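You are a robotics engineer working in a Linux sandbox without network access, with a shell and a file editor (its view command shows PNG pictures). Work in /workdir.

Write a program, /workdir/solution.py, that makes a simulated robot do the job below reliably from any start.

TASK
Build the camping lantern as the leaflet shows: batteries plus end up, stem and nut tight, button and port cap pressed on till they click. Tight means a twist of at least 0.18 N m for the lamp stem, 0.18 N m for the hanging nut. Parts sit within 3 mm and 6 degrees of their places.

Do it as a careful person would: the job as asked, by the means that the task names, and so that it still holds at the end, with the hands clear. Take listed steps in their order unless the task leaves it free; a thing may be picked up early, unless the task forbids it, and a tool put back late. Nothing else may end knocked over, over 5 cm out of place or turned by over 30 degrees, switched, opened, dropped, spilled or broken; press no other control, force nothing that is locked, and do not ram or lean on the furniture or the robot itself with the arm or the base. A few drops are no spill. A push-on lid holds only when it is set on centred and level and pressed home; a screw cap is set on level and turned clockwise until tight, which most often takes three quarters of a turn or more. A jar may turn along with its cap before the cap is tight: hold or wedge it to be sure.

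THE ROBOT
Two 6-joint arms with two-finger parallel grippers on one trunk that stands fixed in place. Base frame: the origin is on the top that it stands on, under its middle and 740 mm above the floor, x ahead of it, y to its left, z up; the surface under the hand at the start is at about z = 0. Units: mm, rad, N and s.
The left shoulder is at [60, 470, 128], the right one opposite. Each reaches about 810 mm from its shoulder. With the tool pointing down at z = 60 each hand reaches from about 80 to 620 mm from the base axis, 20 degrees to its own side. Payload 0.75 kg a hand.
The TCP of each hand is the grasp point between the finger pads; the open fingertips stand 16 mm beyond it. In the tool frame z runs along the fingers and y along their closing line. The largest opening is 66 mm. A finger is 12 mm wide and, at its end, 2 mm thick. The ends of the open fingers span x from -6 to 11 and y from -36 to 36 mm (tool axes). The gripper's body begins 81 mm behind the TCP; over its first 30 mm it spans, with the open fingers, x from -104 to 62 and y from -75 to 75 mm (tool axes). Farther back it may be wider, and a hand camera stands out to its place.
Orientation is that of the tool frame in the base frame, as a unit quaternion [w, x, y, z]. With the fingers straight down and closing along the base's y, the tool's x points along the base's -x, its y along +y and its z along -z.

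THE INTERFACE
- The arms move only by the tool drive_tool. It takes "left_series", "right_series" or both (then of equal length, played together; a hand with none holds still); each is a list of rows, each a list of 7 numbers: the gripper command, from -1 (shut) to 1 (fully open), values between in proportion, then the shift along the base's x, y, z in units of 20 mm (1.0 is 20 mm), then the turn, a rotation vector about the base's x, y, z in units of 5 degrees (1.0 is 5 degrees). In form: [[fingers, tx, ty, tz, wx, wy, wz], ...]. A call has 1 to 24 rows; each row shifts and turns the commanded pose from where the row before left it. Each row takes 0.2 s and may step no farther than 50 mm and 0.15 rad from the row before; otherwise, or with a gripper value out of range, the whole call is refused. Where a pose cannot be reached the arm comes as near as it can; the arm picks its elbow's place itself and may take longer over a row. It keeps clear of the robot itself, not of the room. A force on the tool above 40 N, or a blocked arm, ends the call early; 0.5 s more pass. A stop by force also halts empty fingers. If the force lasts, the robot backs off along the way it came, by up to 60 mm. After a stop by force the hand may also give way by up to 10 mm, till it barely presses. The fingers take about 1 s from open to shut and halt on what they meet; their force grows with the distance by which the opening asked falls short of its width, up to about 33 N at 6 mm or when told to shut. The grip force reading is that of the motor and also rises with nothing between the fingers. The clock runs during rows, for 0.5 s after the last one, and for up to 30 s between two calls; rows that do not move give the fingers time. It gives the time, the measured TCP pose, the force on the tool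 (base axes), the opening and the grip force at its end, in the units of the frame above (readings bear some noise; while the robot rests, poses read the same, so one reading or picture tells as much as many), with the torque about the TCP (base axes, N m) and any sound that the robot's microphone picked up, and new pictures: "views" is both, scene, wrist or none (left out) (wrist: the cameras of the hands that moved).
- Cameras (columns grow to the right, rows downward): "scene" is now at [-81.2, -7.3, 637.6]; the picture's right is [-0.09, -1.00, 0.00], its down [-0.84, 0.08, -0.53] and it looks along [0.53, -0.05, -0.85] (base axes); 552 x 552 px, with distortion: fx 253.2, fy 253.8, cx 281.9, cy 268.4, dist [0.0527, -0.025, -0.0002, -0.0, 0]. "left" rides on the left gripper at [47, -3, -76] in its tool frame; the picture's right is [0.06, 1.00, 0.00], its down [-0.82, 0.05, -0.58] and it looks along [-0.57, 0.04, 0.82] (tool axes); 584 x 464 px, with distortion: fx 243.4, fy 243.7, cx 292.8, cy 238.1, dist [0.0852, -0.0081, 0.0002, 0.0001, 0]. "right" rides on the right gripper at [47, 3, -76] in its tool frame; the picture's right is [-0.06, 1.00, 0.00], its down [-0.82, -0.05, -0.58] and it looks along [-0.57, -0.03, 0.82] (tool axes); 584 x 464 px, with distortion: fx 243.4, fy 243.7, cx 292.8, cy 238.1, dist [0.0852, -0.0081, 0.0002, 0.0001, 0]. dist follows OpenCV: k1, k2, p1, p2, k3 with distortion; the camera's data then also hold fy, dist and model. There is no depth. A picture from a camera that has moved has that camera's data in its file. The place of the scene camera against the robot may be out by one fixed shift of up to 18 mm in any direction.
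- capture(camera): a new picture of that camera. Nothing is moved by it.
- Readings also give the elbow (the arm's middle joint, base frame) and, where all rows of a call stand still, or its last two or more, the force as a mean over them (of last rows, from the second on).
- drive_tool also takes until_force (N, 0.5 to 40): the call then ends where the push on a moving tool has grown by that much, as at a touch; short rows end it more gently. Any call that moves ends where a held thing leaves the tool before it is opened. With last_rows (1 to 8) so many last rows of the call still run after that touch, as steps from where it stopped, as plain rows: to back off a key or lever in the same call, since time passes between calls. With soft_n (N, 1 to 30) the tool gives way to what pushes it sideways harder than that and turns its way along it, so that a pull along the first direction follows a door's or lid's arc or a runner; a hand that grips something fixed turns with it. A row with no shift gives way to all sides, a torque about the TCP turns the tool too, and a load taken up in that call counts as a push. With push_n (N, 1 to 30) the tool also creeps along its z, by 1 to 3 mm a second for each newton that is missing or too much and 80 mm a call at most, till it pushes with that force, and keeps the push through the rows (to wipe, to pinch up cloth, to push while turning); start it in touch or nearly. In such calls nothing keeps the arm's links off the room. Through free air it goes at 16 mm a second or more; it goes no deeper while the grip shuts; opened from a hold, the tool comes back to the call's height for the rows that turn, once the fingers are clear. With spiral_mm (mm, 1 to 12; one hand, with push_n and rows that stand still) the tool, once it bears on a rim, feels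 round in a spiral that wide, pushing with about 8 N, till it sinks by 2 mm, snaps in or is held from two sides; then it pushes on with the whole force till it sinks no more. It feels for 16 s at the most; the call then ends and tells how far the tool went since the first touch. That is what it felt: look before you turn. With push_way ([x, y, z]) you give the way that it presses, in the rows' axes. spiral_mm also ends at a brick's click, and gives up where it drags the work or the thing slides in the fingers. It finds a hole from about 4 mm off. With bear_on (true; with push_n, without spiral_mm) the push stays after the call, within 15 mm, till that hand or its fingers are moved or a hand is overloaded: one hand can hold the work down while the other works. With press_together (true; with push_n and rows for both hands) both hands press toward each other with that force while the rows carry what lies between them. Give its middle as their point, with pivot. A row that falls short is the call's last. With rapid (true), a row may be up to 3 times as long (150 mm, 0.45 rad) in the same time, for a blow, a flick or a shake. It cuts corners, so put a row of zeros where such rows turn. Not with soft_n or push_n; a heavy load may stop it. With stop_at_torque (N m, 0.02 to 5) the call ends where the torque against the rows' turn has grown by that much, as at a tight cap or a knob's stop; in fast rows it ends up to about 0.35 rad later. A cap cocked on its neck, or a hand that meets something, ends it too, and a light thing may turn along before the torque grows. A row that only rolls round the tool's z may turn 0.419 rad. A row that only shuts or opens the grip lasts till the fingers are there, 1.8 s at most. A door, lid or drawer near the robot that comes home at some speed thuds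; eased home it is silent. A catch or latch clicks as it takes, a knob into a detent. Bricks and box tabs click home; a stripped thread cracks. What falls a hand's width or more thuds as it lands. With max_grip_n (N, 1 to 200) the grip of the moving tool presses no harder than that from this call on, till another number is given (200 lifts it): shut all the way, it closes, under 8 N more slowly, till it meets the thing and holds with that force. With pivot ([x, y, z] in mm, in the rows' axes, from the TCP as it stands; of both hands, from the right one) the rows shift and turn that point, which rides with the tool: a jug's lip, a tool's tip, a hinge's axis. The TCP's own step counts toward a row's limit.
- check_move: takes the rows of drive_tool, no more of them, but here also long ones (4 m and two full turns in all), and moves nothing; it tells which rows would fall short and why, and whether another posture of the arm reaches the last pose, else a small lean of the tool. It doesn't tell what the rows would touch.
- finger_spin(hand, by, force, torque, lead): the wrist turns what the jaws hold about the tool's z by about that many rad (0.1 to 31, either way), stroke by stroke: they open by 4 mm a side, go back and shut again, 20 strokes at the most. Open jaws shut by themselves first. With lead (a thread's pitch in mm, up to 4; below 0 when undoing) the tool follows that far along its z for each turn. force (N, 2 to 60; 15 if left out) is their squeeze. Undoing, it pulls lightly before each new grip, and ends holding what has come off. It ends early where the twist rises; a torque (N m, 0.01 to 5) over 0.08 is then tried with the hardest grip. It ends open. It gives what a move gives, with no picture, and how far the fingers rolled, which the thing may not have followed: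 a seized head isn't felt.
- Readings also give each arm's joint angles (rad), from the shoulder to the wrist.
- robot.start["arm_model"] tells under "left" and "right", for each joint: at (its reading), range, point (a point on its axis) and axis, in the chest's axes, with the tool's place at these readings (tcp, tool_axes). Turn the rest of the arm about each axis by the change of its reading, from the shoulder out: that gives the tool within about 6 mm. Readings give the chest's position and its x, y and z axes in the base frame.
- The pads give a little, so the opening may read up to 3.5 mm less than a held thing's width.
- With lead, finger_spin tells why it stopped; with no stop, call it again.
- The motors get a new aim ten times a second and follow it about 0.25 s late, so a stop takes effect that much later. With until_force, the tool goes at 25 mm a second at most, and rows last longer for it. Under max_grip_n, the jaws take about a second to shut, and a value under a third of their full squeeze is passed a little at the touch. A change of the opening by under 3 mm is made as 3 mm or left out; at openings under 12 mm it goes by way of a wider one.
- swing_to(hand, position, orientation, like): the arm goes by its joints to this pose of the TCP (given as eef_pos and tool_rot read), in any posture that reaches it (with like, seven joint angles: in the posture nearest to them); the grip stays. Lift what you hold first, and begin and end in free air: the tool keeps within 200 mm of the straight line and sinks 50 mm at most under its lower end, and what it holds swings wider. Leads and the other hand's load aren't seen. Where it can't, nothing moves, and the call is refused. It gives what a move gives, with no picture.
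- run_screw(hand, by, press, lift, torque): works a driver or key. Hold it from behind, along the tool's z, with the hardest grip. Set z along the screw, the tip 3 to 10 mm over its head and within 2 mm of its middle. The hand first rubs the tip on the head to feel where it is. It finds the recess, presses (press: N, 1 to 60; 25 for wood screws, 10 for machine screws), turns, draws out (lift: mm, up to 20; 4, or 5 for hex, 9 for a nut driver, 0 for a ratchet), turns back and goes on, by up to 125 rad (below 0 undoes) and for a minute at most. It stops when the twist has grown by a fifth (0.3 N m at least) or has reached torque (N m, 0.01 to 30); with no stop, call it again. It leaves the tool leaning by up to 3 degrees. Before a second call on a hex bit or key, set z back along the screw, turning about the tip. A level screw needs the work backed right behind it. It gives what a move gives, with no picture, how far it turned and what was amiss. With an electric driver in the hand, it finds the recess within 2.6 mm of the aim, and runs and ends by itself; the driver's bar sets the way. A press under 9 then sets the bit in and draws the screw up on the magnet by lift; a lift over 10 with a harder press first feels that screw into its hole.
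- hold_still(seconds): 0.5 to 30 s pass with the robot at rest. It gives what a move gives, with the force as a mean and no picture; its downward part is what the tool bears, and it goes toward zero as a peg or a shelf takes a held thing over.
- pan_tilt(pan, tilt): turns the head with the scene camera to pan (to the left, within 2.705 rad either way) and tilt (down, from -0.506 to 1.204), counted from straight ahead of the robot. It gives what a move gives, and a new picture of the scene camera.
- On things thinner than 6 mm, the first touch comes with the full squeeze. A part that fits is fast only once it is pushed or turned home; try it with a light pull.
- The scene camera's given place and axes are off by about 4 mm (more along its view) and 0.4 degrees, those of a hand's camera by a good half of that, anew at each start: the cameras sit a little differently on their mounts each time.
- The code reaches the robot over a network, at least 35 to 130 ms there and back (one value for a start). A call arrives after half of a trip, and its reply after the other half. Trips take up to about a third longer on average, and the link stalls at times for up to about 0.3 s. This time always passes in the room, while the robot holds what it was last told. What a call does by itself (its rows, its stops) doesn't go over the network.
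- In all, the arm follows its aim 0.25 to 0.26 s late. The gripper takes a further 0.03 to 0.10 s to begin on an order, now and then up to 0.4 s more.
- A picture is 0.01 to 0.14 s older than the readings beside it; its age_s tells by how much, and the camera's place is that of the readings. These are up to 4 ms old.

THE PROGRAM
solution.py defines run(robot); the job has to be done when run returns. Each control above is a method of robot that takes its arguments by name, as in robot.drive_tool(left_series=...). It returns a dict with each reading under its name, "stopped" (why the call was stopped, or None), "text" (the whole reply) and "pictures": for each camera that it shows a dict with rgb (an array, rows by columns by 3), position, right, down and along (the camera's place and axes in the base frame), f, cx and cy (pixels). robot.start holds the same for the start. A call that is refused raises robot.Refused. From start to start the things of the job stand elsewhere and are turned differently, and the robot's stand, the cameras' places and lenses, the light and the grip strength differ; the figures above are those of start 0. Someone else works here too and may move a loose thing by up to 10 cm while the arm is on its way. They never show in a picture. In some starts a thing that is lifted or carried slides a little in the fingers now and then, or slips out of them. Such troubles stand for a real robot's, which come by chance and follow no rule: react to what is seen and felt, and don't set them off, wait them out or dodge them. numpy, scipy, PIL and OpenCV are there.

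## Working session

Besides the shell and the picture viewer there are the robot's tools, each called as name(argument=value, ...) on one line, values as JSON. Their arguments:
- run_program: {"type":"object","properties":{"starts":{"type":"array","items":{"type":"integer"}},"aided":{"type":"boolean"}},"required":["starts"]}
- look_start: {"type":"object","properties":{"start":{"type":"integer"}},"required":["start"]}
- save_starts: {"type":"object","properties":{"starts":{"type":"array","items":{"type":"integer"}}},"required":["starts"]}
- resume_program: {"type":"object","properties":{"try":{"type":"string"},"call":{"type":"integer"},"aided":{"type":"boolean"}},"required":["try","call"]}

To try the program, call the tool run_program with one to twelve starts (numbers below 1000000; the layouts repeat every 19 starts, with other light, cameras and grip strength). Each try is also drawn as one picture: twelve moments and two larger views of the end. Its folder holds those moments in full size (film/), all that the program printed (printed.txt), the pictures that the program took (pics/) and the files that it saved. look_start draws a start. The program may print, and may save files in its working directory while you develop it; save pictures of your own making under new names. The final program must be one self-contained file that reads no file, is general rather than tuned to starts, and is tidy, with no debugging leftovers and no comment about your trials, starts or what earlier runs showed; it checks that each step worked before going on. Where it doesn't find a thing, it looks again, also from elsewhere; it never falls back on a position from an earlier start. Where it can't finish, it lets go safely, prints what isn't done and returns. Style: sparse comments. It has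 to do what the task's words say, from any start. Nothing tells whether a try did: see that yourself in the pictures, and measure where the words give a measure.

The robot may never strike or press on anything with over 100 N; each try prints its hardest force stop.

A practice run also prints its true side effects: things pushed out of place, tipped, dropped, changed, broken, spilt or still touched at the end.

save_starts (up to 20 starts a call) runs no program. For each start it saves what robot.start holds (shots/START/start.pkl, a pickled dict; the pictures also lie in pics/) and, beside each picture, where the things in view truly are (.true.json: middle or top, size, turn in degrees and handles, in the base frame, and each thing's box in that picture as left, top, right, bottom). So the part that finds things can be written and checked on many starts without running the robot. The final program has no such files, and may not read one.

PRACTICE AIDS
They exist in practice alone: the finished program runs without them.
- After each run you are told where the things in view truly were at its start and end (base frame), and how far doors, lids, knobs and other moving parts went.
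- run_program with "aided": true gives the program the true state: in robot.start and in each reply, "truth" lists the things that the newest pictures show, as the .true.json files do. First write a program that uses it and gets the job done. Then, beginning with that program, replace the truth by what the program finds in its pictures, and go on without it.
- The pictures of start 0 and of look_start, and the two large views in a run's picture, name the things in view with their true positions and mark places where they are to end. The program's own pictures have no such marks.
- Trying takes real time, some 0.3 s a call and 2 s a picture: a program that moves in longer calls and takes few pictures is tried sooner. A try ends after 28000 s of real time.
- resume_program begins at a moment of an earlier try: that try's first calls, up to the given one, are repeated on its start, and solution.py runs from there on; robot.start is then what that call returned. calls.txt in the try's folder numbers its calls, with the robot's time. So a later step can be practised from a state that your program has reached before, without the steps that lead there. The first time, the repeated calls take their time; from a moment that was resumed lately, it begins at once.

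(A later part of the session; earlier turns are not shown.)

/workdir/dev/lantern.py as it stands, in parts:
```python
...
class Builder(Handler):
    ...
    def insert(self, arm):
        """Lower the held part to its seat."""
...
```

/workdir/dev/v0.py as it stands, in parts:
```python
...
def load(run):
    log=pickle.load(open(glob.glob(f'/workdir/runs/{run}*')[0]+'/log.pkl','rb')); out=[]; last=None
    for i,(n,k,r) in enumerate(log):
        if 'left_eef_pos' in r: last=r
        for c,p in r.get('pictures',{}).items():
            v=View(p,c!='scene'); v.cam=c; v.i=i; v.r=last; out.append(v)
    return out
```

run_program(starts=[58,50,51,74,59,41], aided=true)

```text
start 58: the program ran to its end; ended at 736 s after 520 calls; force stops 0; side effects: none; picture: runs/042_start58/film.png
truly, at the start (base frame, mm): lantern base middle [188.0, -11.0, 50.0], turned -43.0 degrees; large battery middle [328.0, -215.0, 25.0], turned -156.0 degrees; guard rod middle [320.0, 348.0, 88.0], turned -80.0 degrees; large battery middle [122.0, 197.0, 25.0], turned 13.0 degrees; guard rod middle [362.0, 356.0, 88.0], turned -80.0 degrees; large battery middle [290.0, 272.0, 25.0], turned -177.0 degrees; guard rod middle [405.0, 364.0, 88.0], turned -80.0 degrees; large battery middle [348.0, 287.0, 25.0], turned -30.0 degrees; guard rod middle [447.0, 372.0, 88.0], turned -80.0 degrees; battery cover middle [393.0, 185.0, 23.0], turned -19.0 degrees; diffuser tube middle [106.0, 257.0, 37.0], turned 58.0 degrees; globe seal middle [443.0, -160.0, 4.0], turned 2.0 degrees; lantern globe middle [572.0, -185.0, 50.0], turned -9.0 degrees; reflector disc middle [372.0, -8.0, 12.0], turned -151.0 degrees; lantern hood middle [597.0, -352.0, 20.0],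 turned 158.0 degrees; lamp stem middle [502.0, 382.0, 76.0], turned -80.0 degrees
truly, at the end (base frame, mm): lantern base middle [187.0, -9.0, 50.0], turned -42.0 degrees; large battery middle [328.0, -215.0, 25.0], turned -156.0 degrees; guard rod middle [320.0, 348.0, 88.0], turned -80.0 degrees; large battery middle [122.0, 197.0, 25.0], turned 13.0 degrees; guard rod middle [362.0, 356.0, 88.0], turned -80.0 degrees; large battery middle [290.0, 272.0, 25.0], turned -177.0 degrees; guard rod middle [199.0, 56.0, 100.0], turned -167.0 degrees; large battery middle [348.0, 287.0, 25.0], turned -30.0 degrees; guard rod middle [258.0, 6.0, 100.0], turned -147.0 degrees; battery cover middle [393.0, 185.0, 23.0], turned -19.0 degrees; diffuser tube middle [106.0, 257.0, 37.0], turned 58.0 degrees; globe seal middle [443.0, -160.0, 4.0], turned 2.0 degrees; lantern globe middle [572.0, -185.0, 50.0], turned -9.0 degrees; reflector disc middle [372.0, -8.0, 12.0], turned -151.0 degrees; lantern hood middle [597.0, -352.0, 20.0], turned 158.0 degrees; lamp stem middle [502.0, 382.0, 76.0], turned -80.0 degrees
314 pick l rod 2 10 TROUBLE the rod is not where it was
322 pick l rod 3 10 TROUBLE the rod is not where it was
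330 pick l rod 18 10 TROUBLE the rod is not where it was
338 pick l rod 3 10 TROUBLE the rod is not where it was
515 install rod TROUBLE the rod is not in the grip
END 520
MARK 520

start 50: the program ran to its end; ended at 790 s after 603 calls; force stops 0; side effects: none; picture: runs/042_start50/film.png
truly, at the start (base frame, mm): lantern base middle [304.0, 72.0, 50.0], turned -94.0 degrees; large battery middle [300.0, 296.0, 25.0], turned 168.0 degrees; guard rod middle [262.0, 421.0, 88.0], turned -94.0 degrees; large battery middle [362.0, 504.0, 25.0], turned 140.0 degrees; guard rod middle [305.0, 418.0, 88.0], turned -94.0 degrees; large battery middle [213.0, 551.0, 25.0], turned 15.0 degrees; guard rod middle [348.0, 415.0, 88.0], turned -94.0 degrees; large battery middle [142.0, 216.0, 25.0], turned -42.0 degrees; guard rod middle [391.0, 412.0, 88.0], turned -94.0 degrees; battery cover middle [417.0, 246.0, 23.0], turned -95.0 degrees; diffuser tube middle [425.0, 339.0, 37.0], turned 37.0 degrees; globe seal middle [104.0, -50.0, 4.0], turned 115.0 degrees; lantern globe middle [435.0, -148.0, 50.0], turned -84.0 degrees; reflector disc middle [300.0, -85.0, 12.0], turned -177.0 degrees; lantern hood middle [360.0, -291.0, 20.0], turned 105.0 degrees; lamp stem middle [447.0, 409.0, 76.0], turned -94.0 degrees
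truly, at the end (base frame, mm): lantern base middle [227.0, 44.0, 50.0], turned -103.0 degrees; large battery middle [300.0, 296.0, 25.0], turned 168.0 degrees; guard rod middle [262.0, 421.0, 88.0], turned -94.0 degrees; large battery middle [362.0, 504.0, 25.0], turned 140.0 degrees; guard rod middle [305.0, 418.0, 88.0], turned -94.0 degrees; large battery middle [213.0, 551.0, 25.0], turned 15.0 degrees; guard rod middle [293.0, 69.0, 100.0], turned -133.0 degrees; large battery middle [142.0, 216.0, 25.0], turned -42.0 degrees; guard rod middle [274.0, -3.0, 100.0], turned -148.0 degrees; battery cover middle [417.0, 246.0, 23.0], turned -95.0 degrees; diffuser tube middle [425.0, 339.0, 37.0], turned 37.0 degrees; globe seal middle [104.0, -50.0, 4.0], turned 115.0 degrees; lantern globe middle [435.0, -148.0, 50.0], turned -84.0 degrees; reflector disc middle [300.0, -85.0, 12.0], turned -177.0 degrees; lantern hood middle [360.0, -291.0, 20.0], turned 105.0 degrees; lamp stem middle [447.0, 409.0, 76.0], turned -94.0 degrees
47 move base [240.  37.  -0.]
END 603
MARK 603

start 51: the program ran to its end; ended at 1075 s after 734 calls; force stops 0; side effects: none; picture: runs/042_start51/film.png
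truly, at the start (base frame, mm): lantern base middle [411.0, 9.0, 50.0], turned -175.0 degrees; large battery middle [199.0, 99.0, 25.0], turned 117.0 degrees; guard rod middle [275.0, 296.0, 88.0], turned -86.0 degrees; large battery middle [291.0, 440.0, 25.0], turned 150.0 degrees; guard rod middle [318.0, 299.0, 88.0], turned -86.0 degrees; large battery middle [240.0, 230.0, 25.0], turned 170.0 degrees; guard rod middle [361.0, 302.0, 88.0], turned -86.0 degrees; large battery middle [294.0, 205.0, 25.0], turned -165.0 degrees; guard rod middle [404.0, 305.0, 88.0], turned -86.0 degrees; battery cover middle [432.0, 189.0, 23.0], turned 150.0 degrees; diffuser tube middle [121.0, 299.0, 37.0], turned -3.0 degrees; globe seal middle [288.0, -82.0, 4.0], turned -26.0 degrees; lantern globe middle [496.0, -427.0, 50.0], turned 178.0 degrees; reflector disc middle [400.0, -212.0, 12.0], turned -97.0 degrees; lantern hood middle [277.0, -385.0, 20.0], turned 100.0 degrees; lamp stem middle [460.0, 309.0, 76.0], turned -86.0 degrees
truly, at the end (base frame, mm): lantern base middle [254.0, 60.0, 50.0], turned 122.0 degrees; large battery middle [171.0, 200.0, 25.0], turned 117.0 degrees; guard rod middle [275.0, 296.0, 88.0], turned -86.0 degrees; large battery middle [291.0, 440.0, 25.0], turned 150.0 degrees; guard rod middle [318.0, 299.0, 88.0], turned -86.0 degrees; large battery middle [240.0, 230.0, 25.0], turned 170.0 degrees; guard rod middle [224.0, -1.0, 100.0], turned 15.0 degrees; large battery middle [294.0, 205.0, 25.0], turned -165.0 degrees; guard rod middle [181.0, 60.0, 100.0], turned 163.0 degrees; battery cover middle [432.0, 189.0, 23.0], turned 150.0 degrees; diffuser tube middle [121.0, 299.0, 37.0], turned -3.0 degrees; globe seal middle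 [288.0, -82.0, 4.0], turned -26.0 degrees; lantern globe middle [496.0, -427.0, 50.0], turned 178.0 degrees; reflector disc middle [400.0, -212.0, 12.0], turned -97.0 degrees; lantern hood middle [277.0, -385.0, 20.0], turned 100.0 degrees; lamp stem middle [460.0, 309.0, 76.0], turned -86.0 degrees
58 move battery [170. 199.   0.]
84 move base [238.  46.  -0.]
86 pick l rod 4 10 TROUBLE the rod is not where it was
94 pick l rod 4 10 TROUBLE the rod is not where it was
387 pick l rod 3 10 TROUBLE the rod is not where it was
395 pick l rod 3 10 TROUBLE the rod is not where it was
403 pick l rod -27 10 TROUBLE the rod is not where it was
411 pick l rod 18 10 TROUBLE the rod is not where it was
419 pick l rod -12 10 TROUBLE the rod is not where it was
427 pick l rod -12 10 TROUBLE the rod is not where it was
435 pick l rod -12 10 TROUBLE the rod is not where it was
END 734
MARK 734

start 74: the program ran to its end; ended at 670 s after 443 calls; force stops 0; side effects: none; picture: runs/042_start74/film.png
truly, at the start (base frame, mm): lantern base middle [336.0, -120.0, 50.0], turned -90.0 degrees; large battery middle [151.0, 327.0, 25.0], turned -13.0 degrees; guard rod middle [263.0, 248.0, 88.0], turned -92.0 degrees; large battery middle [198.0, 193.0, 25.0], turned 158.0 degrees; guard rod middle [306.0, 246.0, 88.0], turned -92.0 degrees; large battery middle [446.0, 154.0, 25.0], turned -144.0 degrees; guard rod middle [349.0, 245.0, 88.0], turned -92.0 degrees; large battery middle [404.0, 13.0, 25.0], turned 141.0 degrees; guard rod middle [392.0, 243.0, 88.0], turned -92.0 degrees; battery cover middle [305.0, 122.0, 23.0], turned -79.0 degrees; diffuser tube middle [157.0, -36.0, 37.0], turned 56.0 degrees; globe seal middle [170.0, -345.0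, 4.0], turned 177.0 degrees; lantern globe middle [407.0, -332.0, 50.0], turned -115.0 degrees; reflector disc middle [273.0, -425.0, 12.0], turned -91.0 degrees; lantern hood middle [581.0, -409.0, 20.0], turned 174.0 degrees; lamp stem middle [448.0, 241.0, 76.0], turned -92.0 degrees
truly, at the end (base frame, mm): lantern base middle [168.0, -28.0, 50.0], turned -72.0 degrees; large battery middle [151.0, 327.0, 25.0], turned -13.0 degrees; guard rod middle [263.0, 248.0, 88.0], turned -92.0 degrees; large battery middle [198.0, 193.0, 25.0], turned 158.0 degrees; guard rod middle [306.0, 246.0, 88.0], turned -92.0 degrees; large battery middle [446.0, 154.0, 25.0], turned -144.0 degrees; guard rod middle [349.0, 245.0, 88.0], turned -92.0 degrees; large battery middle [404.0, 13.0, 25.0], turned 141.0 degrees; guard rod middle [233.0, -49.0, 100.0], turned -148.0 degrees; battery cover middle [305.0, 122.0, 23.0], turned -79.0 degrees; diffuser tube middle [150.0, -202.0, 37.0], turned 58.0 degrees; globe seal middle [170.0, -345.0, 4.0], turned 177.0 degrees; lantern globe middle [407.0, -332.0, 50.0], turned -115.0 degrees; reflector disc middle [273.0, -425.0, 12.0], turned -91.0 degrees; lantern hood middle [581.0, -409.0, 20.0], turned 174.0 degrees; lamp stem middle [448.0, 241.0, 76.0], turned -92.0 degrees
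62 move diffuser [ 150. -199.    0.]
95 move nut [ 207. -224.   16.]
120 move base [187. -18.  -0.]
377 pick l rod -11 10 TROUBLE the rod is not where it was
385 pick l rod 4 10 TROUBLE the rod is not where it was
393 pick l rod -27 10 TROUBLE the rod is not where it was
402 pick l rod -42 10 TROUBLE the rod is not where it was
410 pick l rod 18 10 TROUBLE the rod is not where it was
418 pick l rod 33 10 TROUBLE the rod is not where it was
427 pick l rod 3 10 TROUBLE the rod is not where it was
435 pick l rod 19 10 TROUBLE the rod is not where it was
443 pick l rod 3 10 TROUBLE the rod is not where it was
FAILED 443 Trouble('the rod is not where it was') [('put_on', 1808), ('fetch', 1771), ('pick', 1358), ('follow', 1262)]
MARK 443

start 59: the program ran to its end; ended at 927 s after 674 calls; force stops 0; side effects: none; picture: runs/042_start59/film.png
truly, at the start (base frame, mm): lantern base middle [276.0, -69.0, 50.0], turned -94.0 degrees; large battery middle [162.0, 103.0, 25.0], turned 166.0 degrees; guard rod middle [298.0, 291.0, 88.0], turned -94.0 degrees; large battery middle [349.0, 379.0, 25.0], turned -118.0 degrees; guard rod middle [340.0, 288.0, 88.0], turned -94.0 degrees; large battery middle [58.0, 258.0, 25.0], turned 100.0 degrees; guard rod middle [383.0, 285.0, 88.0], turned -94.0 degrees; large battery middle [160.0, 36.0, 25.0], turned -27.0 degrees; guard rod middle [426.0, 283.0, 88.0], turned -94.0 degrees; battery cover middle [360.0, 136.0, 23.0], turned -94.0 degrees; diffuser tube middle [181.0, 322.0, 37.0], turned -18.0 degrees; globe seal middle [109.0, -204.0, 4.0], turned 130.0 degrees; lantern globe middle [380.0, -292.0, 50.0], turned -81.0 degrees; reflector disc middle [223.0, -376.0, 12.0], turned -85.0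 degrees; lantern hood middle [379.0, -485.0, 20.0], turned 121.0 degrees; lamp stem middle [482.0, 279.0, 76.0], turned -94.0 degrees
truly, at the end (base frame, mm): lantern base middle [175.0, -18.0, 50.0], turned -89.0 degrees; large battery middle [162.0, 103.0, 25.0], turned 166.0 degrees; guard rod middle [298.0, 291.0, 88.0], turned -94.0 degrees; large battery middle [349.0, 379.0, 25.0], turned -118.0 degrees; guard rod middle [340.0, 288.0, 88.0], turned -94.0 degrees; large battery middle [58.0, 258.0, 25.0], turned 100.0 degrees; guard rod middle [233.0, 18.0, 100.0], turned -165.0 degrees; large battery middle [131.0, 163.0, 25.0], turned -26.0 degrees; guard rod middle [237.0, -58.0, 100.0], turned -167.0 degrees; battery cover middle [360.0, 136.0, 23.0], turned -94.0 degrees; diffuser tube middle [181.0, 322.0, 37.0], turned -18.0 degrees; globe seal middle [109.0, -204.0, 4.0], turned 130.0 degrees; lantern globe middle [380.0, -292.0, 50.0], turned -81.0 degrees; reflector disc middle [223.0, -376.0, 12.0], turned -85.0 degrees; lantern hood middle [379.0, -485.0, 20.0], turned 121.0 degrees; lamp stem middle [482.0, 279.0, 76.0], turned -94.0 degrees
61 move battery [129. 164.   0.]
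86 move base [191. -18.  -0.]
98 pick l rod -14 20 TROUBLE the rod slipped in the fingers
369 install rod TROUBLE the rod is not in the grip
377 pick l rod -14 10 TROUBLE the rod is not where it was
385 pick l rod -14 10 TROUBLE the rod is not where it was
END 674
MARK 674

start 41: the program ran to its end; ended at 990 s after 733 calls; force stops 0; side effects: none; picture: runs/042_start41/film.png
truly, at the start (base frame, mm): lantern base middle [371.0, -70.0, 50.0], turned -94.0 degrees; large battery middle [205.0, -56.0, 25.0], turned -61.0 degrees; guard rod middle [250.0, 272.0, 88.0], turned -93.0 degrees; large battery middle [197.0, 127.0, 25.0], turned -175.0 degrees; guard rod middle [293.0, 270.0, 88.0], turned -93.0 degrees; large battery middle [261.0, 25.0, 25.0], turned -173.0 degrees; guard rod middle [335.0, 268.0, 88.0], turned -93.0 degrees; large battery middle [505.0, -87.0, 25.0], turned 36.0 degrees; guard rod middle [378.0, 266.0, 88.0], turned -93.0 degrees; battery cover middle [387.0, 123.0, 23.0], turned -80.0 degrees; diffuser tube middle [486.0, 77.0, 37.0], turned -136.0 degrees; globe seal middle [222.0, -167.0, 4.0], turned -97.0 degrees; lantern globe middle [403.0, -266.0, 50.0], turned 154.0 degrees; reflector disc middle [192.0, -359.0, 12.0], turned 95.0 degrees; lantern hood middle [492.0, -513.0, 20.0], turned 85.0 degrees; lamp stem middle [434.0, 263.0, 76.0], turned -93.0 degrees
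truly, at the end (base frame, mm): lantern base middle [193.0, 19.0, 50.0], turned -85.0 degrees; large battery middle [129.0, -184.0, 25.0], turned -60.0 degrees; guard rod middle [249.0, 272.0, 88.0], turned -93.0 degrees; large battery middle [197.0, 127.0, 25.0], turned -175.0 degrees; guard rod middle [292.0, 270.0, 88.0], turned -93.0 degrees; large battery middle [289.0, 177.0, 25.0], turned -173.0 degrees; guard rod middle [248.0, 63.0, 100.0], turned 9.0 degrees; large battery middle [505.0, -87.0, 25.0], turned 36.0 degrees; guard rod middle [255.0, -18.0, 100.0], turned -176.0 degrees; battery cover middle [387.0, 123.0, 23.0], turned -80.0 degrees; diffuser tube middle [486.0, 77.0, 37.0], turned -136.0 degrees; globe seal middle [222.0, -167.0, 4.0], turned -97.0 degrees; lantern globe middle [403.0, -266.0, 50.0], turned 154.0 degrees; reflector disc middle [192.0, -359.0, 12.0], turned 95.0 degrees; lantern hood middle [492.0, -513.0, 20.0], turned 85.0 degrees; lamp stem middle [434.0, 263.0, 76.0], turned -93.0 degrees
55 move battery [ 129. -181.    0.]
87 move battery [290. 183.   0.]
110 move base [212.  22.  -0.]
112 pick l rod -12 10 TROUBLE the rod is not where it was
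120 pick l rod -12 10 TROUBLE the rod is not where it was
403 pick l rod -11 10 TROUBLE the rod is not where it was
411 pick l rod 4 10 TROUBLE the rod is not where it was
419 pick l rod -11 10 TROUBLE the rod is not where it was
427 pick l rod 4 10 TROUBLE the rod is not where it was
END 733
MARK 733
```

```bash
cd /workdir/dev; cat > /tmp/x.py <<'E'
import sys; sys.path.insert(0,'/workdir/dev')
from devjob import *
def recs(g):
    for d in sorted(glob.glob('/workdir/runs/'+g)):
        f=open(d+'/exp.pkl','rb')
        while 1:
            try: r=pickle.load(f); r['run']=d[-2:]; yield r
            except EOFError: break
if __name__=='__main__':
  R=list(recs(sys.argv[1]))
  for r in R:
    s=r['seq']; p0=s[0][3][:3,3]
    print(r['run'],r['n'],r['rod'],'%4.1f'%r['depth'],r['style'][:3],'aim %4.1f %4.1f ft %4.1f %4.1f %4.1f'%(*r['aim'][:2],*r['foot']),'F%3.0f'%s[0][5][2],''.join(str(x[6][1]) if x[6] else '-' for x in s),'drift %.1f'%norm((s[-3][3][:3,3]-p0)[:2]),(np.array(s[-1][6][0])-s[0][6][0]).astype(int) if s[-1][6] and s[0][6] else '','est %.1f'%r['lean'])
E
python /tmp/x.py '042*' | sed 's/  */ /g'
```

```text
41 162 0 21.5 cag aim -0.3 -0.4 ft 0.9 -2.8 22.7 F 3 133333 drift 0.5 [-1 4 -3] est 3.2
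41 181 0 24.0 cag aim 0.6 -0.1 ft 3.4 -7.7 24.6 F -1 010000 drift 0.0 [ 1 1 -5] est 0.3
41 199 0 24.0 sla aim 0.6 -0.4 ft -0.1 -0.3 23.7 F 1 000000 drift 1.0 [ 1 0 -4] est 0.2
41 216 0 19.3 cag aim -0.1 -0.5 ft -0.6 -0.0 19.4 F -2 000000 drift 1.0 [0 1 0] est 0.3
41 234 0 21.5 cag aim -0.5 -0.8 ft -0.7 -0.7 20.6 F -0 100222 drift 1.1 [ 0 -2 -1] est 1.9
41 257 0 19.3 dir aim 0.1 0.6 ft 0.7 4.3 19.7 F 2 00000 drift 0.7 [1 0 0] est 0.2
41 276 0 24.0 dir aim 0.3 -0.8 ft 0.2 -2.0 25.9 F 4 02233 drift 0.8 [ 3 4 -6] est 3.8
41 293 0 24.0 dir aim -0.7 -0.2 ft -8.6 2.2 27.5 F -4 23333 drift 0.0 [-1 0 -6] est 1.9
41 316 0 19.3 dir aim 0.2 -0.1 ft 3.1 -1.4 20.7 F -3 03333 drift 2.0 [ 2 -4 0] est 3.0
41 338 0 21.5 dir aim 0.1 0.5 ft -2.3 7.6 21.1 F 3 13333 drift 0.1 [-2 3 -2] est 3.3
41 356 0 24.0 cag aim 0.1 -0.0 ft 4.9 -9.0 24.5 F -2 000000 drift 0.1 [ 0 0 -5] est 0.3
41 376 0 21.5 cag aim -0.4 0.5 ft -0.5 0.1 20.8 F -5 003333 drift 0.5 [ 2 -5 -2] est 0.5
41 469 1 21.5 dir aim -0.2 -0.1 ft -0.6 0.3 20.5 F -4 02222 drift 1.2 [ 2 -2 -1] est 2.0
41 489 1 19.3 dir aim 0.5 -1.3 ft -2.1 -1.0 22.8 F -2 23333 drift 0.0 [ 0 -1 -4] est 3.2
41 510 1 19.3 dir aim 0.3 -0.4 ft 1.9 6.8 20.4 F 1 02233 drift 0.0 [4 0 0] est 3.4
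41 531 1 24.0 cag aim -0.3 0.4 ft -5.9 0.7 23.0 F 2 033333 drift 4.2 [-3 -1 -3] est 2.5
41 554 1 21.5 cag aim -0.7 0.5 ft 5.1 0.9 22.0 F 2 000033 drift 1.0 [-3 0 -2] est 2.8
41 577 1 24.0 sla aim -1.3 -1.0 ft 5.8 -5.4 27.7 F -2 112222 drift 0.5 [ 3 -2 -8] est 4.4
41 598 1 24.0 cag aim -0.1 0.4 ft -0.1 12.6 23.7 F 2 233333 drift 1.5 [ 0 1 -3] est 1.8
41 618 1 24.0 sla aim -1.1 -1.5 ft -2.3 -8.8 25.1 F 2 113333 drift 1.1 [-2 -1 -5] est 2.6
41 639 1 21.5 sla aim -0.4 -0.6 ft 5.9 1.0 20.0 F -1 113333 drift 0.5 [1 4 0] est 0.8
41 661 1 24.0 dir aim -0.1 -0.3 ft 0.5 -1.4 23.2 F -2 13344 drift 2.3 [-3 2 -1] est 2.7
41 681 1 24.0 cag aim 0.1 0.7 ft 7.2 6.7 26.6 F -0 544444 drift 0.0 [ -1 -10 -7] est 3.2
41 704 1 24.0 sla aim -0.4 -0.2 ft 2.1 7.0 23.9 F 2 110000 drift 0.0 [ 1 0 -4] est 0.1
50 84 0 24.0 cag aim -0.2 0.4 ft 1.0 -2.9 24.4 F 3 133333 drift 0.8 [ 2 -2 -5] est 1.9
50 106 0 24.0 cag aim -0.0 0.6 ft -4.0 9.1 28.2 F -3 110000 drift 0.3 [ 0 1 -8] est 0.7
50 125 0 24.0 dir aim 0.4 -0.8 ft -0.2 -2.2 22.3 F -6 10000 drift 0.1 [ 0 1 -3] est 0.7
50 142 0 19.3 cag aim 0.4 -0.9 ft 0.6 -3.0 26.4 F -2 100333 drift 2.4 [-3 0 0] est 3.1
50 166 0 24.0 sla aim -0.2 0.5 ft 4.5 -1.3 25.9 F -6 113333 drift 0.9 [ 3 -1 -5] est 2.7
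50 190 0 19.3 dir aim 0.5 -0.4 ft -6.7 4.7 20.8 F -6 13333 drift 1.7 [ 1 -2 0] est 2.4
50 212 0 24.0 sla aim 0.3 0.3 ft -2.7 6.8 24.0 F 6 010000 drift 2.3 [ 1 0 -4] est 0.6
50 231 0 24.0 dir aim 0.5 0.8 ft 0.3 -0.5 30.7 F -3 00000 drift 0.7 [0 1 0] est 0.6
50 253 0 19.3 dir aim -0.2 0.9 ft -1.8 -0.5 23.8 F -8 02222 drift 1.5 [ 1 -2 -4] est 1.5
50 273 0 21.5 sla aim 0.4 0.5 ft -2.8 7.7 20.0 F -7 012222 drift 1.9 [-1 0 0] est 1.0
50 295 0 24.0 cag aim 0.6 -0.6 ft 2.1 -0.9 22.4 F 7 100000 drift 1.4 [ 0 1 -2] est 0.6
50 313 0 21.5 dir aim 0.9 -0.3 ft -1.4 -1.1 20.7 F 6 10222 drift 5.1 [-1 4 0] est 2.4
50 371 1 19.3 sla aim -0.5 -0.5 ft 0.3 -0.9 18.8 F 2 113333 drift 0.1 [-1 4 -1] est 3.3
50 383 1 21.5 sla aim 0.9 -0.6 ft 5.4 -8.4 24.0 F -2 003333 drift 0.2 [ 0 5 -5] est 3.2
50 402 1 24.0 sla aim 0.2 -0.7 ft 2.1 -8.8 23.0 F -2 113333 drift 0.6 [ 3 -1 -3] est 1.3
50 422 1 19.3 cag aim -0.9 1.0 ft -3.5 1.4 23.4 F -5 233333 drift 0.9 [ 0 0 -1] est 2.4
50 444 1 21.5 dir aim 0.4 0.9 ft -1.8 6.4 20.0 F 4 10000 drift 0.2 [ 0 0 -1] est 0.5
50 462 1 21.5 cag aim -0.3 0.2 ft 0.3 0.0 21.4 F 3 133333 drift 0.1 [ 2 -4 -3] est 2.8
50 482 1 21.5 sla aim -1.3 0.9 ft -4.3 7.8 21.8 F 4 112222 drift 0.1 [ 4 0 -2] est 1.9
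50 500 1 24.0 dir aim 0.4 -0.6 ft -1.9 -0.8 23.7 F 5 10000 drift 0.9 [ 0 1 -4] est 0.4
50 520 1 19.3 dir aim 0.0 0.2 ft 0.7 -1.3 19.1 F 6 03333 drift 0.2 [-2 -3 0] est 2.5
50 538 1 21.5 dir aim 0.2 -0.1 ft 3.2 3.4 20.5 F 2 13333 drift 0.4 [-3 -1 -1] est 2.3
50 559 1 24.0 cag aim 0.3 -0.3 ft 5.0 -0.5 25.9 F -6 000100 drift 1.8 [ 0 0 -7] est 0.5
50 581 1 19.3 sla aim 0.8 -0.9 ft 1.3 -0.6 19.6 F -4 110000 drift 0.0 [ 1 1 -1] est 0.5
51 141 0 21.5 cag aim -0.2 0.6 ft 0.3 -0.8 21.2 F 2 033333 drift 0.0 [-1 3 -2] est 1.6
51 157 0 24.0 sla aim 0.4 -0.1 ft 0.3 8.7 26.3 F -1 443333 drift 0.9 [ 1 -1 -5] est 2.6
51 176 0 21.5 sla aim -0.0 -0.7 ft -1.2 -8.2 21.9 F -4 002222 drift 0.8 [-1 -3 -2] est 1.8
51 195 0 19.3 sla aim 0.3 0.2 ft 0.9 8.5 19.5 F 0 010000 drift 0.9 [ 0 0 -1] est 0.4
51 213 0 24.0 cag aim 0.1 -0.4 ft -0.6 -0.2 24.0 F -2 022222 drift 0.4 [ 0 2 -5] est 1.9
51 232 0 24.0 sla aim -0.3 -1.0 ft -1.1 -5.2 24.2 F -4 113333 drift 0.5 [ 1 4 -5] est 3.4
51 252 0 21.5 cag aim 0.2 -0.3 ft -1.9 -6.2 21.2 F -3 000000 drift 0.2 [ 0 0 -2] est 0.2
51 275 0 21.5 cag aim 0.5 -0.8 ft 0.1 -2.1 23.6 F -2 102333 drift 0.9 [ 2 4 -5] est 2.3
51 297 0 19.3 dir aim 0.2 -0.9 ft -3.8 -5.3 21.8 F 1 00000 drift 0.9 [0 0 0] est 0.3
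51 318 0 19.3 dir aim 0.3 -0.3 ft -2.1 0.9 18.9 F -4 11000 drift 4.1 [0 1 0] est 0.3
51 338 0 19.3 cag aim 0.6 -0.3 ft -1.9 0.4 20.0 F -1 000000 drift 0.4 [0 0 0] est 0.3
51 359 0 21.5 cag aim 0.4 -1.0 ft -1.6 -2.5 21.5 F 2 111333 drift 4.9 [-2 -2 -2] est 1.7
51 477 1 19.3 sla aim 0.3 0.4 ft 0.8 -0.5 20.4 F -0 003333 drift 0.7 [ 1 -3 0] est 2.2
51 494 1 24.0 cag aim -0.8 0.2 ft -4.1 4.4 24.2 F 2 033333 drift 0.2 [-3 2 -3] est 3.1
51 512 1 24.0 dir aim 0.5 -0.6 ft 5.8 -6.8 24.1 F -4 11222 drift 1.8 [-1 -3 -4] est 1.9
51 532 1 21.5 cag aim -0.7 0.2 ft -1.3 4.2 23.0 F -3 000000 drift 0.4 [ 0 0 -3] est 0.4
51 555 1 21.5 sla aim 1.2 0.2 ft 2.4 -2.5 24.5 F -4 110000 drift 0.7 [-1 0 -5] est 0.3
51 576 1 19.3 dir aim -0.2 -0.6 ft 1.1 -2.3 20.2 F -3 00000 drift 0.9 [-1 0 0] est 0.3
51 598 1 24.0 cag aim 0.1 -0.6 ft 1.7 -2.6 24.2 F 2 002222 drift 1.9 [-2 3 -4] est 2.4
51 618 1 24.0 dir aim -0.0 -0.3 ft 4.4 -4.9 24.6 F 1 03333 drift 0.3 [-4 2 -4] est 2.1
51 641 1 21.5 cag aim 0.1 -0.2 ft 3.0 5.0 20.6 F 1 333333 drift 0.6 [ 0 0 -1] est 0.3
51 665 1 21.5 dir aim 0.4 -0.3 ft 0.1 0.1 22.7 F -1 23333 drift 2.3 [-2 0 0] est 2.1
51 687 1 21.5 sla aim -1.0 -1.3 ft -3.3 6.8 23.6 F -3 554444 drift 0.4 [ 0 -1 -4] est 1.4
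51 706 1 19.3 sla aim -0.5 -0.1 ft 4.5 -0.0 20.0 F -3 222222 drift 0.4 [0 0 0] est 2.1
58 62 0 21.5 sla aim 0.1 -0.4 ft 0.5 -0.2 21.8 F 4 000000 drift 0.2 [ 0 1 -4] est 0.4
58 78 0 21.5 cag aim 0.1 -0.3 ft -0.6 0.4 19.2 F -4 100000 drift 0.8 [0 1 0] est 0.3
58 101 0 24.0 sla aim -0.0 -0.5 ft -0.6 1.2 22.9 F -7 013333 drift 1.6 [-2 -3 -4] est 2.7
58 121 0 21.5 sla aim -0.1 0.3 ft 3.2 7.4 20.0 F -1 012222 drift 2.5 [ 0 -1 0] est 1.3
58 143 0 21.5 cag aim -0.3 0.8 ft -2.9 9.5 20.5 F -2 000000 drift 0.1 [ 0 0 -1] est 0.3
58 163 0 24.0 sla aim 0.0 -0.6 ft -0.4 -0.4 22.9 F -6 003333 drift 0.9 [ 2 4 -4] est 3.1
58 181 0 19.3 sla aim 0.2 -0.9 ft -2.4 -9.2 19.5 F 0 110000 drift 3.4 [0 1 0] est 0.4
58 204 0 21.5 sla aim 0.6 -0.1 ft -0.8 0.7 22.5 F -5 013333 drift 1.0 [ 2 4 -4] est 2.9
58 227 0 24.0 dir aim 0.1 -0.4 ft -3.0 -8.2 23.8 F -3 03333 drift 0.8 [-2 4 -5] est 3.4
58 249 0 24.0 cag aim -0.2 -0.4 ft 5.5 -5.2 22.5 F -1 122222 drift 0.3 [ 1 -2 -3] est 1.5
58 272 0 21.5 dir aim 0.2 0.0 ft -3.1 7.3 21.0 F -4 00000 drift 0.4 [ 0 0 -2] est 0.5
58 288 0 21.5 sla aim 0.2 -0.5 ft -0.8 -1.4 21.7 F -6 113333 drift 0.6 [ 4 -1 -2] est 2.8
58 380 1 24.0 cag aim 0.4 -1.4 ft -0.8 0.0 23.4 F -1 110000 drift 0.5 [ 0 2 -4] est 0.5
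58 397 1 24.0 dir aim -0.2 -0.6 ft 0.2 -3.4 24.1 F 2 03333 drift 0.5 [ 0 4 -5] est 3.3
58 415 1 24.0 sla aim -0.1 -1.3 ft -0.8 -9.2 23.6 F -4 112222 drift 0.7 [ 2 3 -4] est 2.2
58 435 1 21.5 dir aim 0.2 -0.3 ft -2.8 -4.6 20.4 F -2 11111 drift 1.0 [ 0 -1 -1] est 1.0
58 457 1 24.0 cag aim 0.7 -0.4 ft -0.4 3.0 24.4 F 4 001111 drift 0.9 [ 0 3 -5] est 1.8
58 473 1 24.0 cag aim -0.0 -1.5 ft -0.1 -7.3 23.4 F -2 112222 drift 1.0 [ 1 4 -4] est 2.5
58 494 1 19.3 dir aim -0.4 -0.6 ft -2.4 -7.0 19.9 F -4 12333 drift 0.5 [ 3 -2 0] est 1.3
59 138 0 24.0 dir aim 0.4 -0.1 ft 1.1 -2.5 24.2 F 3 12222 drift 0.6 [ 3 -1 -6] est 2.1
59 153 0 24.0 cag aim -0.3 -0.1 ft -3.5 -2.4 24.0 F 4 133333 drift 0.2 [ 1 -3 -5] est 2.3
59 175 0 21.5 sla aim 0.3 0.1 ft -1.6 6.6 20.6 F 4 112222 drift 0.0 [-1 -1 -1] est 1.4
59 195 0 24.0 dir aim -0.2 -0.5 ft 0.1 2.1 24.1 F 4 13333 drift 0.0 [ 2 4 -5] est 2.5
59 210 0 21.5 sla aim -0.5 -0.6 ft -1.2 -7.6 21.8 F -4 113333 drift 1.0 [-2 0 -1] est 2.5
59 228 0 19.3 sla aim -0.1 0.2 ft 4.0 0.5 18.8 F 11 013333 drift 0.8 [-3 1 0] est 2.3
59 260 0 24.0 sla aim -0.2 0.3 ft 3.7 -2.4 24.0 F -6 110000 drift 1.4 [ 1 -1 -1] est 0.7
59 281 0 24.0 cag aim 0.1 0.2 ft -1.2 0.3 24.2 F 1 000222 drift 0.5 [ 3 -1 -5] est 2.4
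59 303 0 24.0 sla aim -0.1 0.2 ft -4.6 1.0 24.3 F -2 010000 drift 1.5 [ 0 0 -5] est 0.7
59 325 0 24.0 cag aim 0.7 -0.3 ft 0.2 -2.8 26.0 F 4 122222 drift 0.1 [-1 4 -6] est 2.6
59 347 0 21.5 dir aim -0.5 -0.1 ft -0.3 -6.4 19.5 F -7 13333 drift 0.2 [-1 -3 0] est 1.5
59 426 1 21.5 cag aim 1.0 -1.4 ft 0.9 -1.8 22.9 F 4 000000 drift 0.1 [ 0 1 -4] est 0.2
59 445 1 24.0 sla aim -0.9 -0.9 ft -0.6 -3.7 23.1 F 2 112222 drift 0.2 [ 3 2 -4] est 2.4
59 467 1 19.3 dir aim 0.3 0.4 ft -3.7 0.0 19.6 F 0 00000 drift 0.1 [0 0 0] est 0.3
59 484 1 19.3 cag aim 0.8 -0.4 ft 0.2 -1.5 19.7 F 1 010000 drift 0.1 [0 1 0] est 0.2
59 503 1 19.3 sla aim 0.2 0.4 ft -0.8 0.1 19.6 F 2 013333 drift 3.8 [-3 -2 0] est 2.4
59 525 1 19.3 sla aim -0.0 -0.5 ft 4.6 -0.9 20.3 F 6 110000 drift 0.7 [1 1 0] est 0.2
59 550 1 19.3 sla aim -0.3 0.6 ft -1.9 3.7 20.0 F -5 000000 drift 0.8 [0 0 0] est 0.3
59 574 1 24.0 dir aim 0.3 -0.4 ft 0.6 -1.0 23.2 F -2 12222 drift 0.1 [ 2 3 -3] est 2.1
59 590 1 21.5 dir aim -0.2 -0.7 ft -2.1 -3.4 21.4 F -4 10000 drift 1.4 [ 0 1 -1] est 0.2
59 608 1 21.5 sla aim -0.1 0.0 ft -0.8 0.4 21.6 F 1 000000 drift 1.6 [ 0 1 -1] est 0.2
59 630 1 24.0 sla aim -0.5 -1.2 ft -1.2 -2.7 24.4 F 4 111000 drift 2.1 [ 0 1 -4] est 0.1
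59 650 1 21.5 cag aim 0.1 -1.2 ft -1.6 -0.4 20.3 F -2 133333 drift 0.4 [ 1 -3 0] est 1.1
74 150 0 19.3 cag aim 0.1 -0.4 ft -0.3 0.8 19.8 F 3 100333 drift 1.5 [ 0 -4 -1] est 1.9
74 162 0 21.5 dir aim 0.0 0.8 ft -0.1 8.0 26.1 F -7 12222 drift 0.3 [ 2 2 -6] est 2.1
74 180 0 24.0 cag aim -0.5 1.2 ft -2.2 -1.1 28.1 F -7 100222 drift 0.6 [ 0 -2 -9] est 1.4
74 202 0 24.0 cag aim -0.2 0.0 ft 0.7 3.4 23.0 F 4 110000 drift 0.2 [ 0 0 -4] est 0.5
74 219 0 19.3 dir aim -0.2 -0.2 ft -0.2 -1.2 19.0 F 4 13333 drift 1.2 [1 4 0] est 2.1
74 236 0 21.5 dir aim 0.2 -0.5 ft 3.1 -6.8 21.9 F -6 12222 drift 0.2 [ 2 -1 -3] est 1.8
74 254 0 21.5 sla aim 0.1 -0.4 ft -4.0 3.7 20.7 F -4 000000 drift 1.2 [ 1 0 -2] est 0.5
74 274 0 24.0 cag aim -0.2 -0.8 ft -0.2 -1.4 23.5 F -7 110000 drift 0.8 [ 0 0 -4] est 0.4
74 289 0 21.5 cag aim -0.6 -0.6 ft -0.5 -1.3 21.7 F -4 100000 drift 0.5 [ 1 0 -3] est 0.4
74 306 0 24.0 cag aim 0.3 -0.4 ft -0.3 0.7 23.9 F -1 012222 drift 0.9 [ 1 -2 -5] est 1.5
74 327 0 21.5 dir aim 0.0 -0.5 ft -2.0 5.8 21.6 F 6 12222 drift 0.8 [-2 -1 -3] est 2.1
74 347 0 24.0 cag aim -0.1 -0.7 ft 4.1 -3.5 25.2 F 5 100333 drift 0.4 [-3 -1 -3] est 2.7
```

```bash
cd /workdir/dev; cat > /tmp/x2.py <<'E'
import sys; sys.path.insert(0,'/tmp')
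from x import *
from collections import defaultdict
R=list(recs(sys.argv[1]))
def tab(f):
    d=defaultdict(list)
    for r in R: d[f(r)].append(r['seq'][-1][6][1]==0)
    print({str(k):'%d/%d'%(sum(v),len(v)) for k,v in sorted(d.items())})
tab(lambda r:r['style']); tab(lambda r:r['depth']); tab(lambda r:r['seq'][0][6][1]); tab(lambda r:min(r['seq'][0][6][0][2]-100,5)); tab(lambda r:(r['run'],r['rod']))
tab(lambda r:(r['seq'][0][6][1],min(r['seq'][0][6][0][2]-100,2)))
tab(lambda r:r['seq'][-1][6][1])
for r in R:
    s=r['seq']
    if r['style']=='cage' and s[2][6][1]==0 and s[-1][6][1] or r['n'] in(216,216,484,338):
        print(r['run'],r['n'])
        for x in s: print('  ',x[0],x[2],(r['R'].T@(x[3][:3,3]-s[0][3][:3,3])).round(1),x[4],x[6][:3])
E
python /tmp/x2.py '042*'
```

```text
{'cage': '17/46', 'direct': '11/39', 'slack': '15/41'}
{'19.3': '13/29', '21.5': '13/44', '24.0': '17/53'}
{'0': '24/53', '1': '19/63', '2': '0/6', '3': '0/1', '4': '0/1', '5': '0/2'}
{'0.0': '13/31', '1.0': '7/18', '2.0': '4/12', '3.0': '3/14', '4.0': '10/22', '5.0': '6/29'}
{"('41', 0)": '5/12', "('41', 1)": '1/12', "('50', 0)": '5/12', "('50', 1)": '4/12', "('51', 0)": '5/12', "('51', 1)": '3/12', "('58', 0)": '5/12', "('58', 1)": '1/7', "('59', 0)": '2/11', "('59', 1)": '8/12', "('74', 0)": '4/12'}
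{'(0, 0.0)': '9/17', '(0, 1.0)': '3/4', '(0, 2)': '12/32', '(1, 0.0)': '4/12', '(1, 1.0)': '4/12', '(1, 2)': '11/39', '(2, 0.0)': '0/2', '(2, 1.0)': '0/1', '(2, 2)': '0/3', '(3, 1.0)': '0/1', '(4, 2)': '0/1', '(5, 2)': '0/2'}
{'0': '43/43', '1': '0/2', '2': '0/27', '3': '0/51', '4': '0/3'}
41 216
   held 364.2 [0. 0. 0.] 4.5 ([253.0, -17.0, 100.0], 0, -176.0)
   cage 365.2 [1.1 0.7 1.7] 9.2 ([253.0, -16.0, 100.0], 0, -176.0)
   cage 366.8 [1.1 0.7 1.7] 9.2 ([253.0, -16.0, 100.0], 0, -176.0)
   open 367.7 [1.1 0.9 1.7] 17.2 ([253.0, -16.0, 100.0], 0, -176.0)
   wide 369.3 [1.1 0.9 1.7] 36.2 ([253.0, -16.0, 100.0], 0, -176.0)
   end 370.5 [1.1 0.9 1.7] 36.2 ([253.0, -16.0, 100.0], 0, -176.0)
41 234
   held 387.6 [0. 0. 0.] 4.5 ([252.0, -17.0, 101.0], 1, -177.0)
   cage 388.9 [ 1.  -0.6  0.1] 9.2 ([253.0, -16.0, 100.0], 0, -177.0)
   cage 390.5 [ 1.  -0.6  0.1] 9.2 ([253.0, -16.0, 100.0], 0, -177.0)
   open 391.4 [ 1.  -0.6  0.1] 17.2 ([252.0, -19.0, 100.0], 2, -177.0)
   wide 393.0 [ 1.  -0.6  0.1] 36.2 ([252.0, -19.0, 100.0], 2, -177.0)
   end 394.2 [ 1.  -0.6  0.1] 36.2 ([252.0, -19.0, 100.0], 2, -177.0)
41 338
   held 495.3 [0. 0. 0.] 4.5 ([253.0, -16.0, 102.0], 1, -176.0)
   open 496.2 [-0.1  0.1  0. ] 16.5 ([251.0, -13.0, 100.0], 3, -176.0)
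   w 497.0 [-0.1  0.1  0. ] 16.5 ([251.0, -13.0, 100.0], 3, -176.0)
   wide 498.8 [0.4 0.1 0.3] 35.5 ([251.0, -13.0, 100.0], 3, -176.0)
   end 499.9 [0.4 0.1 0.3] 35.5 ([251.0, -13.0, 100.0], 3, -176.0)
41 554
   held 789.9 [0. 0. 0.] 4.5 ([248.0, 61.0, 102.0], 0, -20.0)
   cage 790.9 [-0.3 -1.2  0.2] 9.2 ([248.0, 61.0, 100.0], 0, -21.0)
   cage 792.4 [-0.3 -1.2  0.2] 9.2 ([248.0, 61.0, 100.0], 0, -21.0)
   open 793.4 [ 0.2 -1.   0.8] 17.2 ([248.0, 61.0, 100.0], 0, -21.0)
   wide 795.0 [ 0.2 -1.   0.8] 36.2 ([245.0, 61.0, 100.0], 3, -21.0)
   end 796.1 [ 0.2 -1.   0.8] 36.2 ([245.0, 61.0, 100.0], 3, -21.0)
50 142
   held 242.9 [0. 0. 0.] 4.5 ([275.0, -8.0, 100.0], 1, -148.0)
   cage 243.9 [ 2.  -0.7 -2.6] 9.1 ([275.0, -7.0, 100.0], 0, -148.0)
   cage 245.5 [ 2.  -0.7 -2.6] 9.1 ([275.0, -7.0, 100.0], 0, -148.0)
   open 246.6 [ 2.  -0.7 -2.6] 17.1 ([272.0, -8.0, 100.0], 3, -148.0)
   wide 248.2 [ 2.  -0.7 -2.6] 36.0 ([272.0, -8.0, 100.0], 3, -148.0)
   end 249.4 [ 2.  -0.7 -2.6] 36.0 ([272.0, -8.0, 100.0], 3, -148.0)
51 338
   held 534.2 [0. 0. 0.] 4.7 ([185.0, 61.0, 100.0], 0, 166.0)
   cage 535.2 [ 0.2 -0.4 -0.1] 9.5 ([185.0, 61.0, 100.0], 0, 166.0)
   cage 536.9 [ 0.2 -0.4 -0.1] 9.5 ([185.0, 61.0, 100.0], 0, 166.0)
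   open 537.9 [ 0.3 -0.2 -0.1] 17.5 ([185.0, 61.0, 100.0], 0, 166.0)
   wide 539.6 [ 0.6 -1.1  0.1] 36.5 ([185.0, 61.0, 100.0], 0, 166.0)
   end 541.0 [ 0.6 -1.1  0.1] 36.5 ([185.0, 61.0, 100.0], 0, 166.0)
59 281
   held 439.5 [0. 0. 0.] 4.6 ([234.0, -55.0, 105.0], 0, -148.0)
   cage 441.2 [-0.5  0.   0.1] 9.1 ([234.0, -55.0, 100.0], 0, -148.0)
   cage 442.7 [-0.5  0.   0.1] 9.1 ([235.0, -55.0, 100.0], 0, -148.0)
   open 444.1 [-0.6  0.  -0.3] 17.3 ([237.0, -56.0, 100.0], 2, -148.0)
   wide 446.1 [-0.8  0.1 -0.2] 36.2 ([237.0, -56.0, 100.0], 2, -148.0)
   end 447.3 [-0.8  0.1 -0.2] 36.2 ([237.0, -56.0, 100.0], 2, -148.0)
59 484
   held 703.7 [0. 0. 0.] 4.6 ([232.0, 21.0, 100.0], 0, -163.0)
   cage 705.8 [ 0.1  0.1 -0. ] 9.4 ([233.0, 23.0, 100.0], 1, -163.0)
   cage 707.3 [ 0.1  0.1 -0. ] 9.4 ([232.0, 22.0, 100.0], 0, -163.0)
   open 708.5 [0.2 0.  0.3] 17.3 ([232.0, 22.0, 100.0], 0, -163.0)
   wide 710.5 [0.2 0.1 0.3] 36.2 ([232.0, 22.0, 100.0], 0, -163.0)
   end 711.7 [0.2 0.1 0.3] 36.2 ([232.0, 22.0, 100.0], 0, -163.0)
74 150
   held 272.2 [0. 0. 0.] 4.6 ([234.0, -46.0, 101.0], 1, -151.0)
   cage 273.1 [ 0.   0.2 -0.1] 9.1 ([235.0, -46.0, 100.0], 0, -151.0)
   cage 274.7 [ 0.   0.2 -0.1] 9.1 ([235.0, -46.0, 100.0], 0, -151.0)
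   open 275.8 [ 1.3 -0.1 -0.9] 17.3 ([234.0, -50.0, 100.0], 3, -151.0)
   wide 277.5 [ 2.  -0.1 -0.8] 36.2 ([234.0, -50.0, 100.0], 3, -151.0)
   end 278.7 [ 2.  -0.1 -0.8] 36.2 ([234.0, -50.0, 100.0], 3, -151.0)
74 180
   held 315.5 [0. 0. 0.] 4.6 ([234.0, -46.0, 109.0], 1, -148.0)
   cage 316.5 [-0.  -0.3  0. ] 9.1 ([235.0, -46.0, 100.0], 0, -148.0)
   cage 318.1 [-0.  -0.3  0. ] 9.1 ([235.0, -46.0, 100.0], 0, -148.0)
   open 319.0 [ 0.2 -0.6  0.1] 17.3 ([234.0, -48.0, 100.0], 2, -148.0)
   wide 320.6 [-0.1 -1.7  0.1] 36.2 ([234.0, -48.0, 100.0], 2, -148.0)
   end 321.7 [-0.1 -1.7  0.1] 36.2 ([234.0, -48.0, 100.0], 2, -148.0)
74 347
   held 498.1 [0. 0. 0.] 4.6 ([236.0, -48.0, 103.0], 1, -148.0)
   cage 499.4 [-0.1  0.1  1.7] 9.3 ([235.0, -46.0, 100.0], 0, -148.0)
   cage 501.0 [-0.1  0.1  1.7] 9.3 ([235.0, -46.0, 100.0], 0, -148.0)
   open 501.9 [-0.2  0.2  1.9] 17.3 ([233.0, -49.0, 100.0], 3, -148.0)
   wide 503.7 [-0.1  0.2  2.2] 36.3 ([233.0, -49.0, 100.0], 3, -148.0)
   end 504.9 [-0.1  0.2  2.2] 36.3 ([233.0, -49.0, 100.0], 3, -148.0)
```

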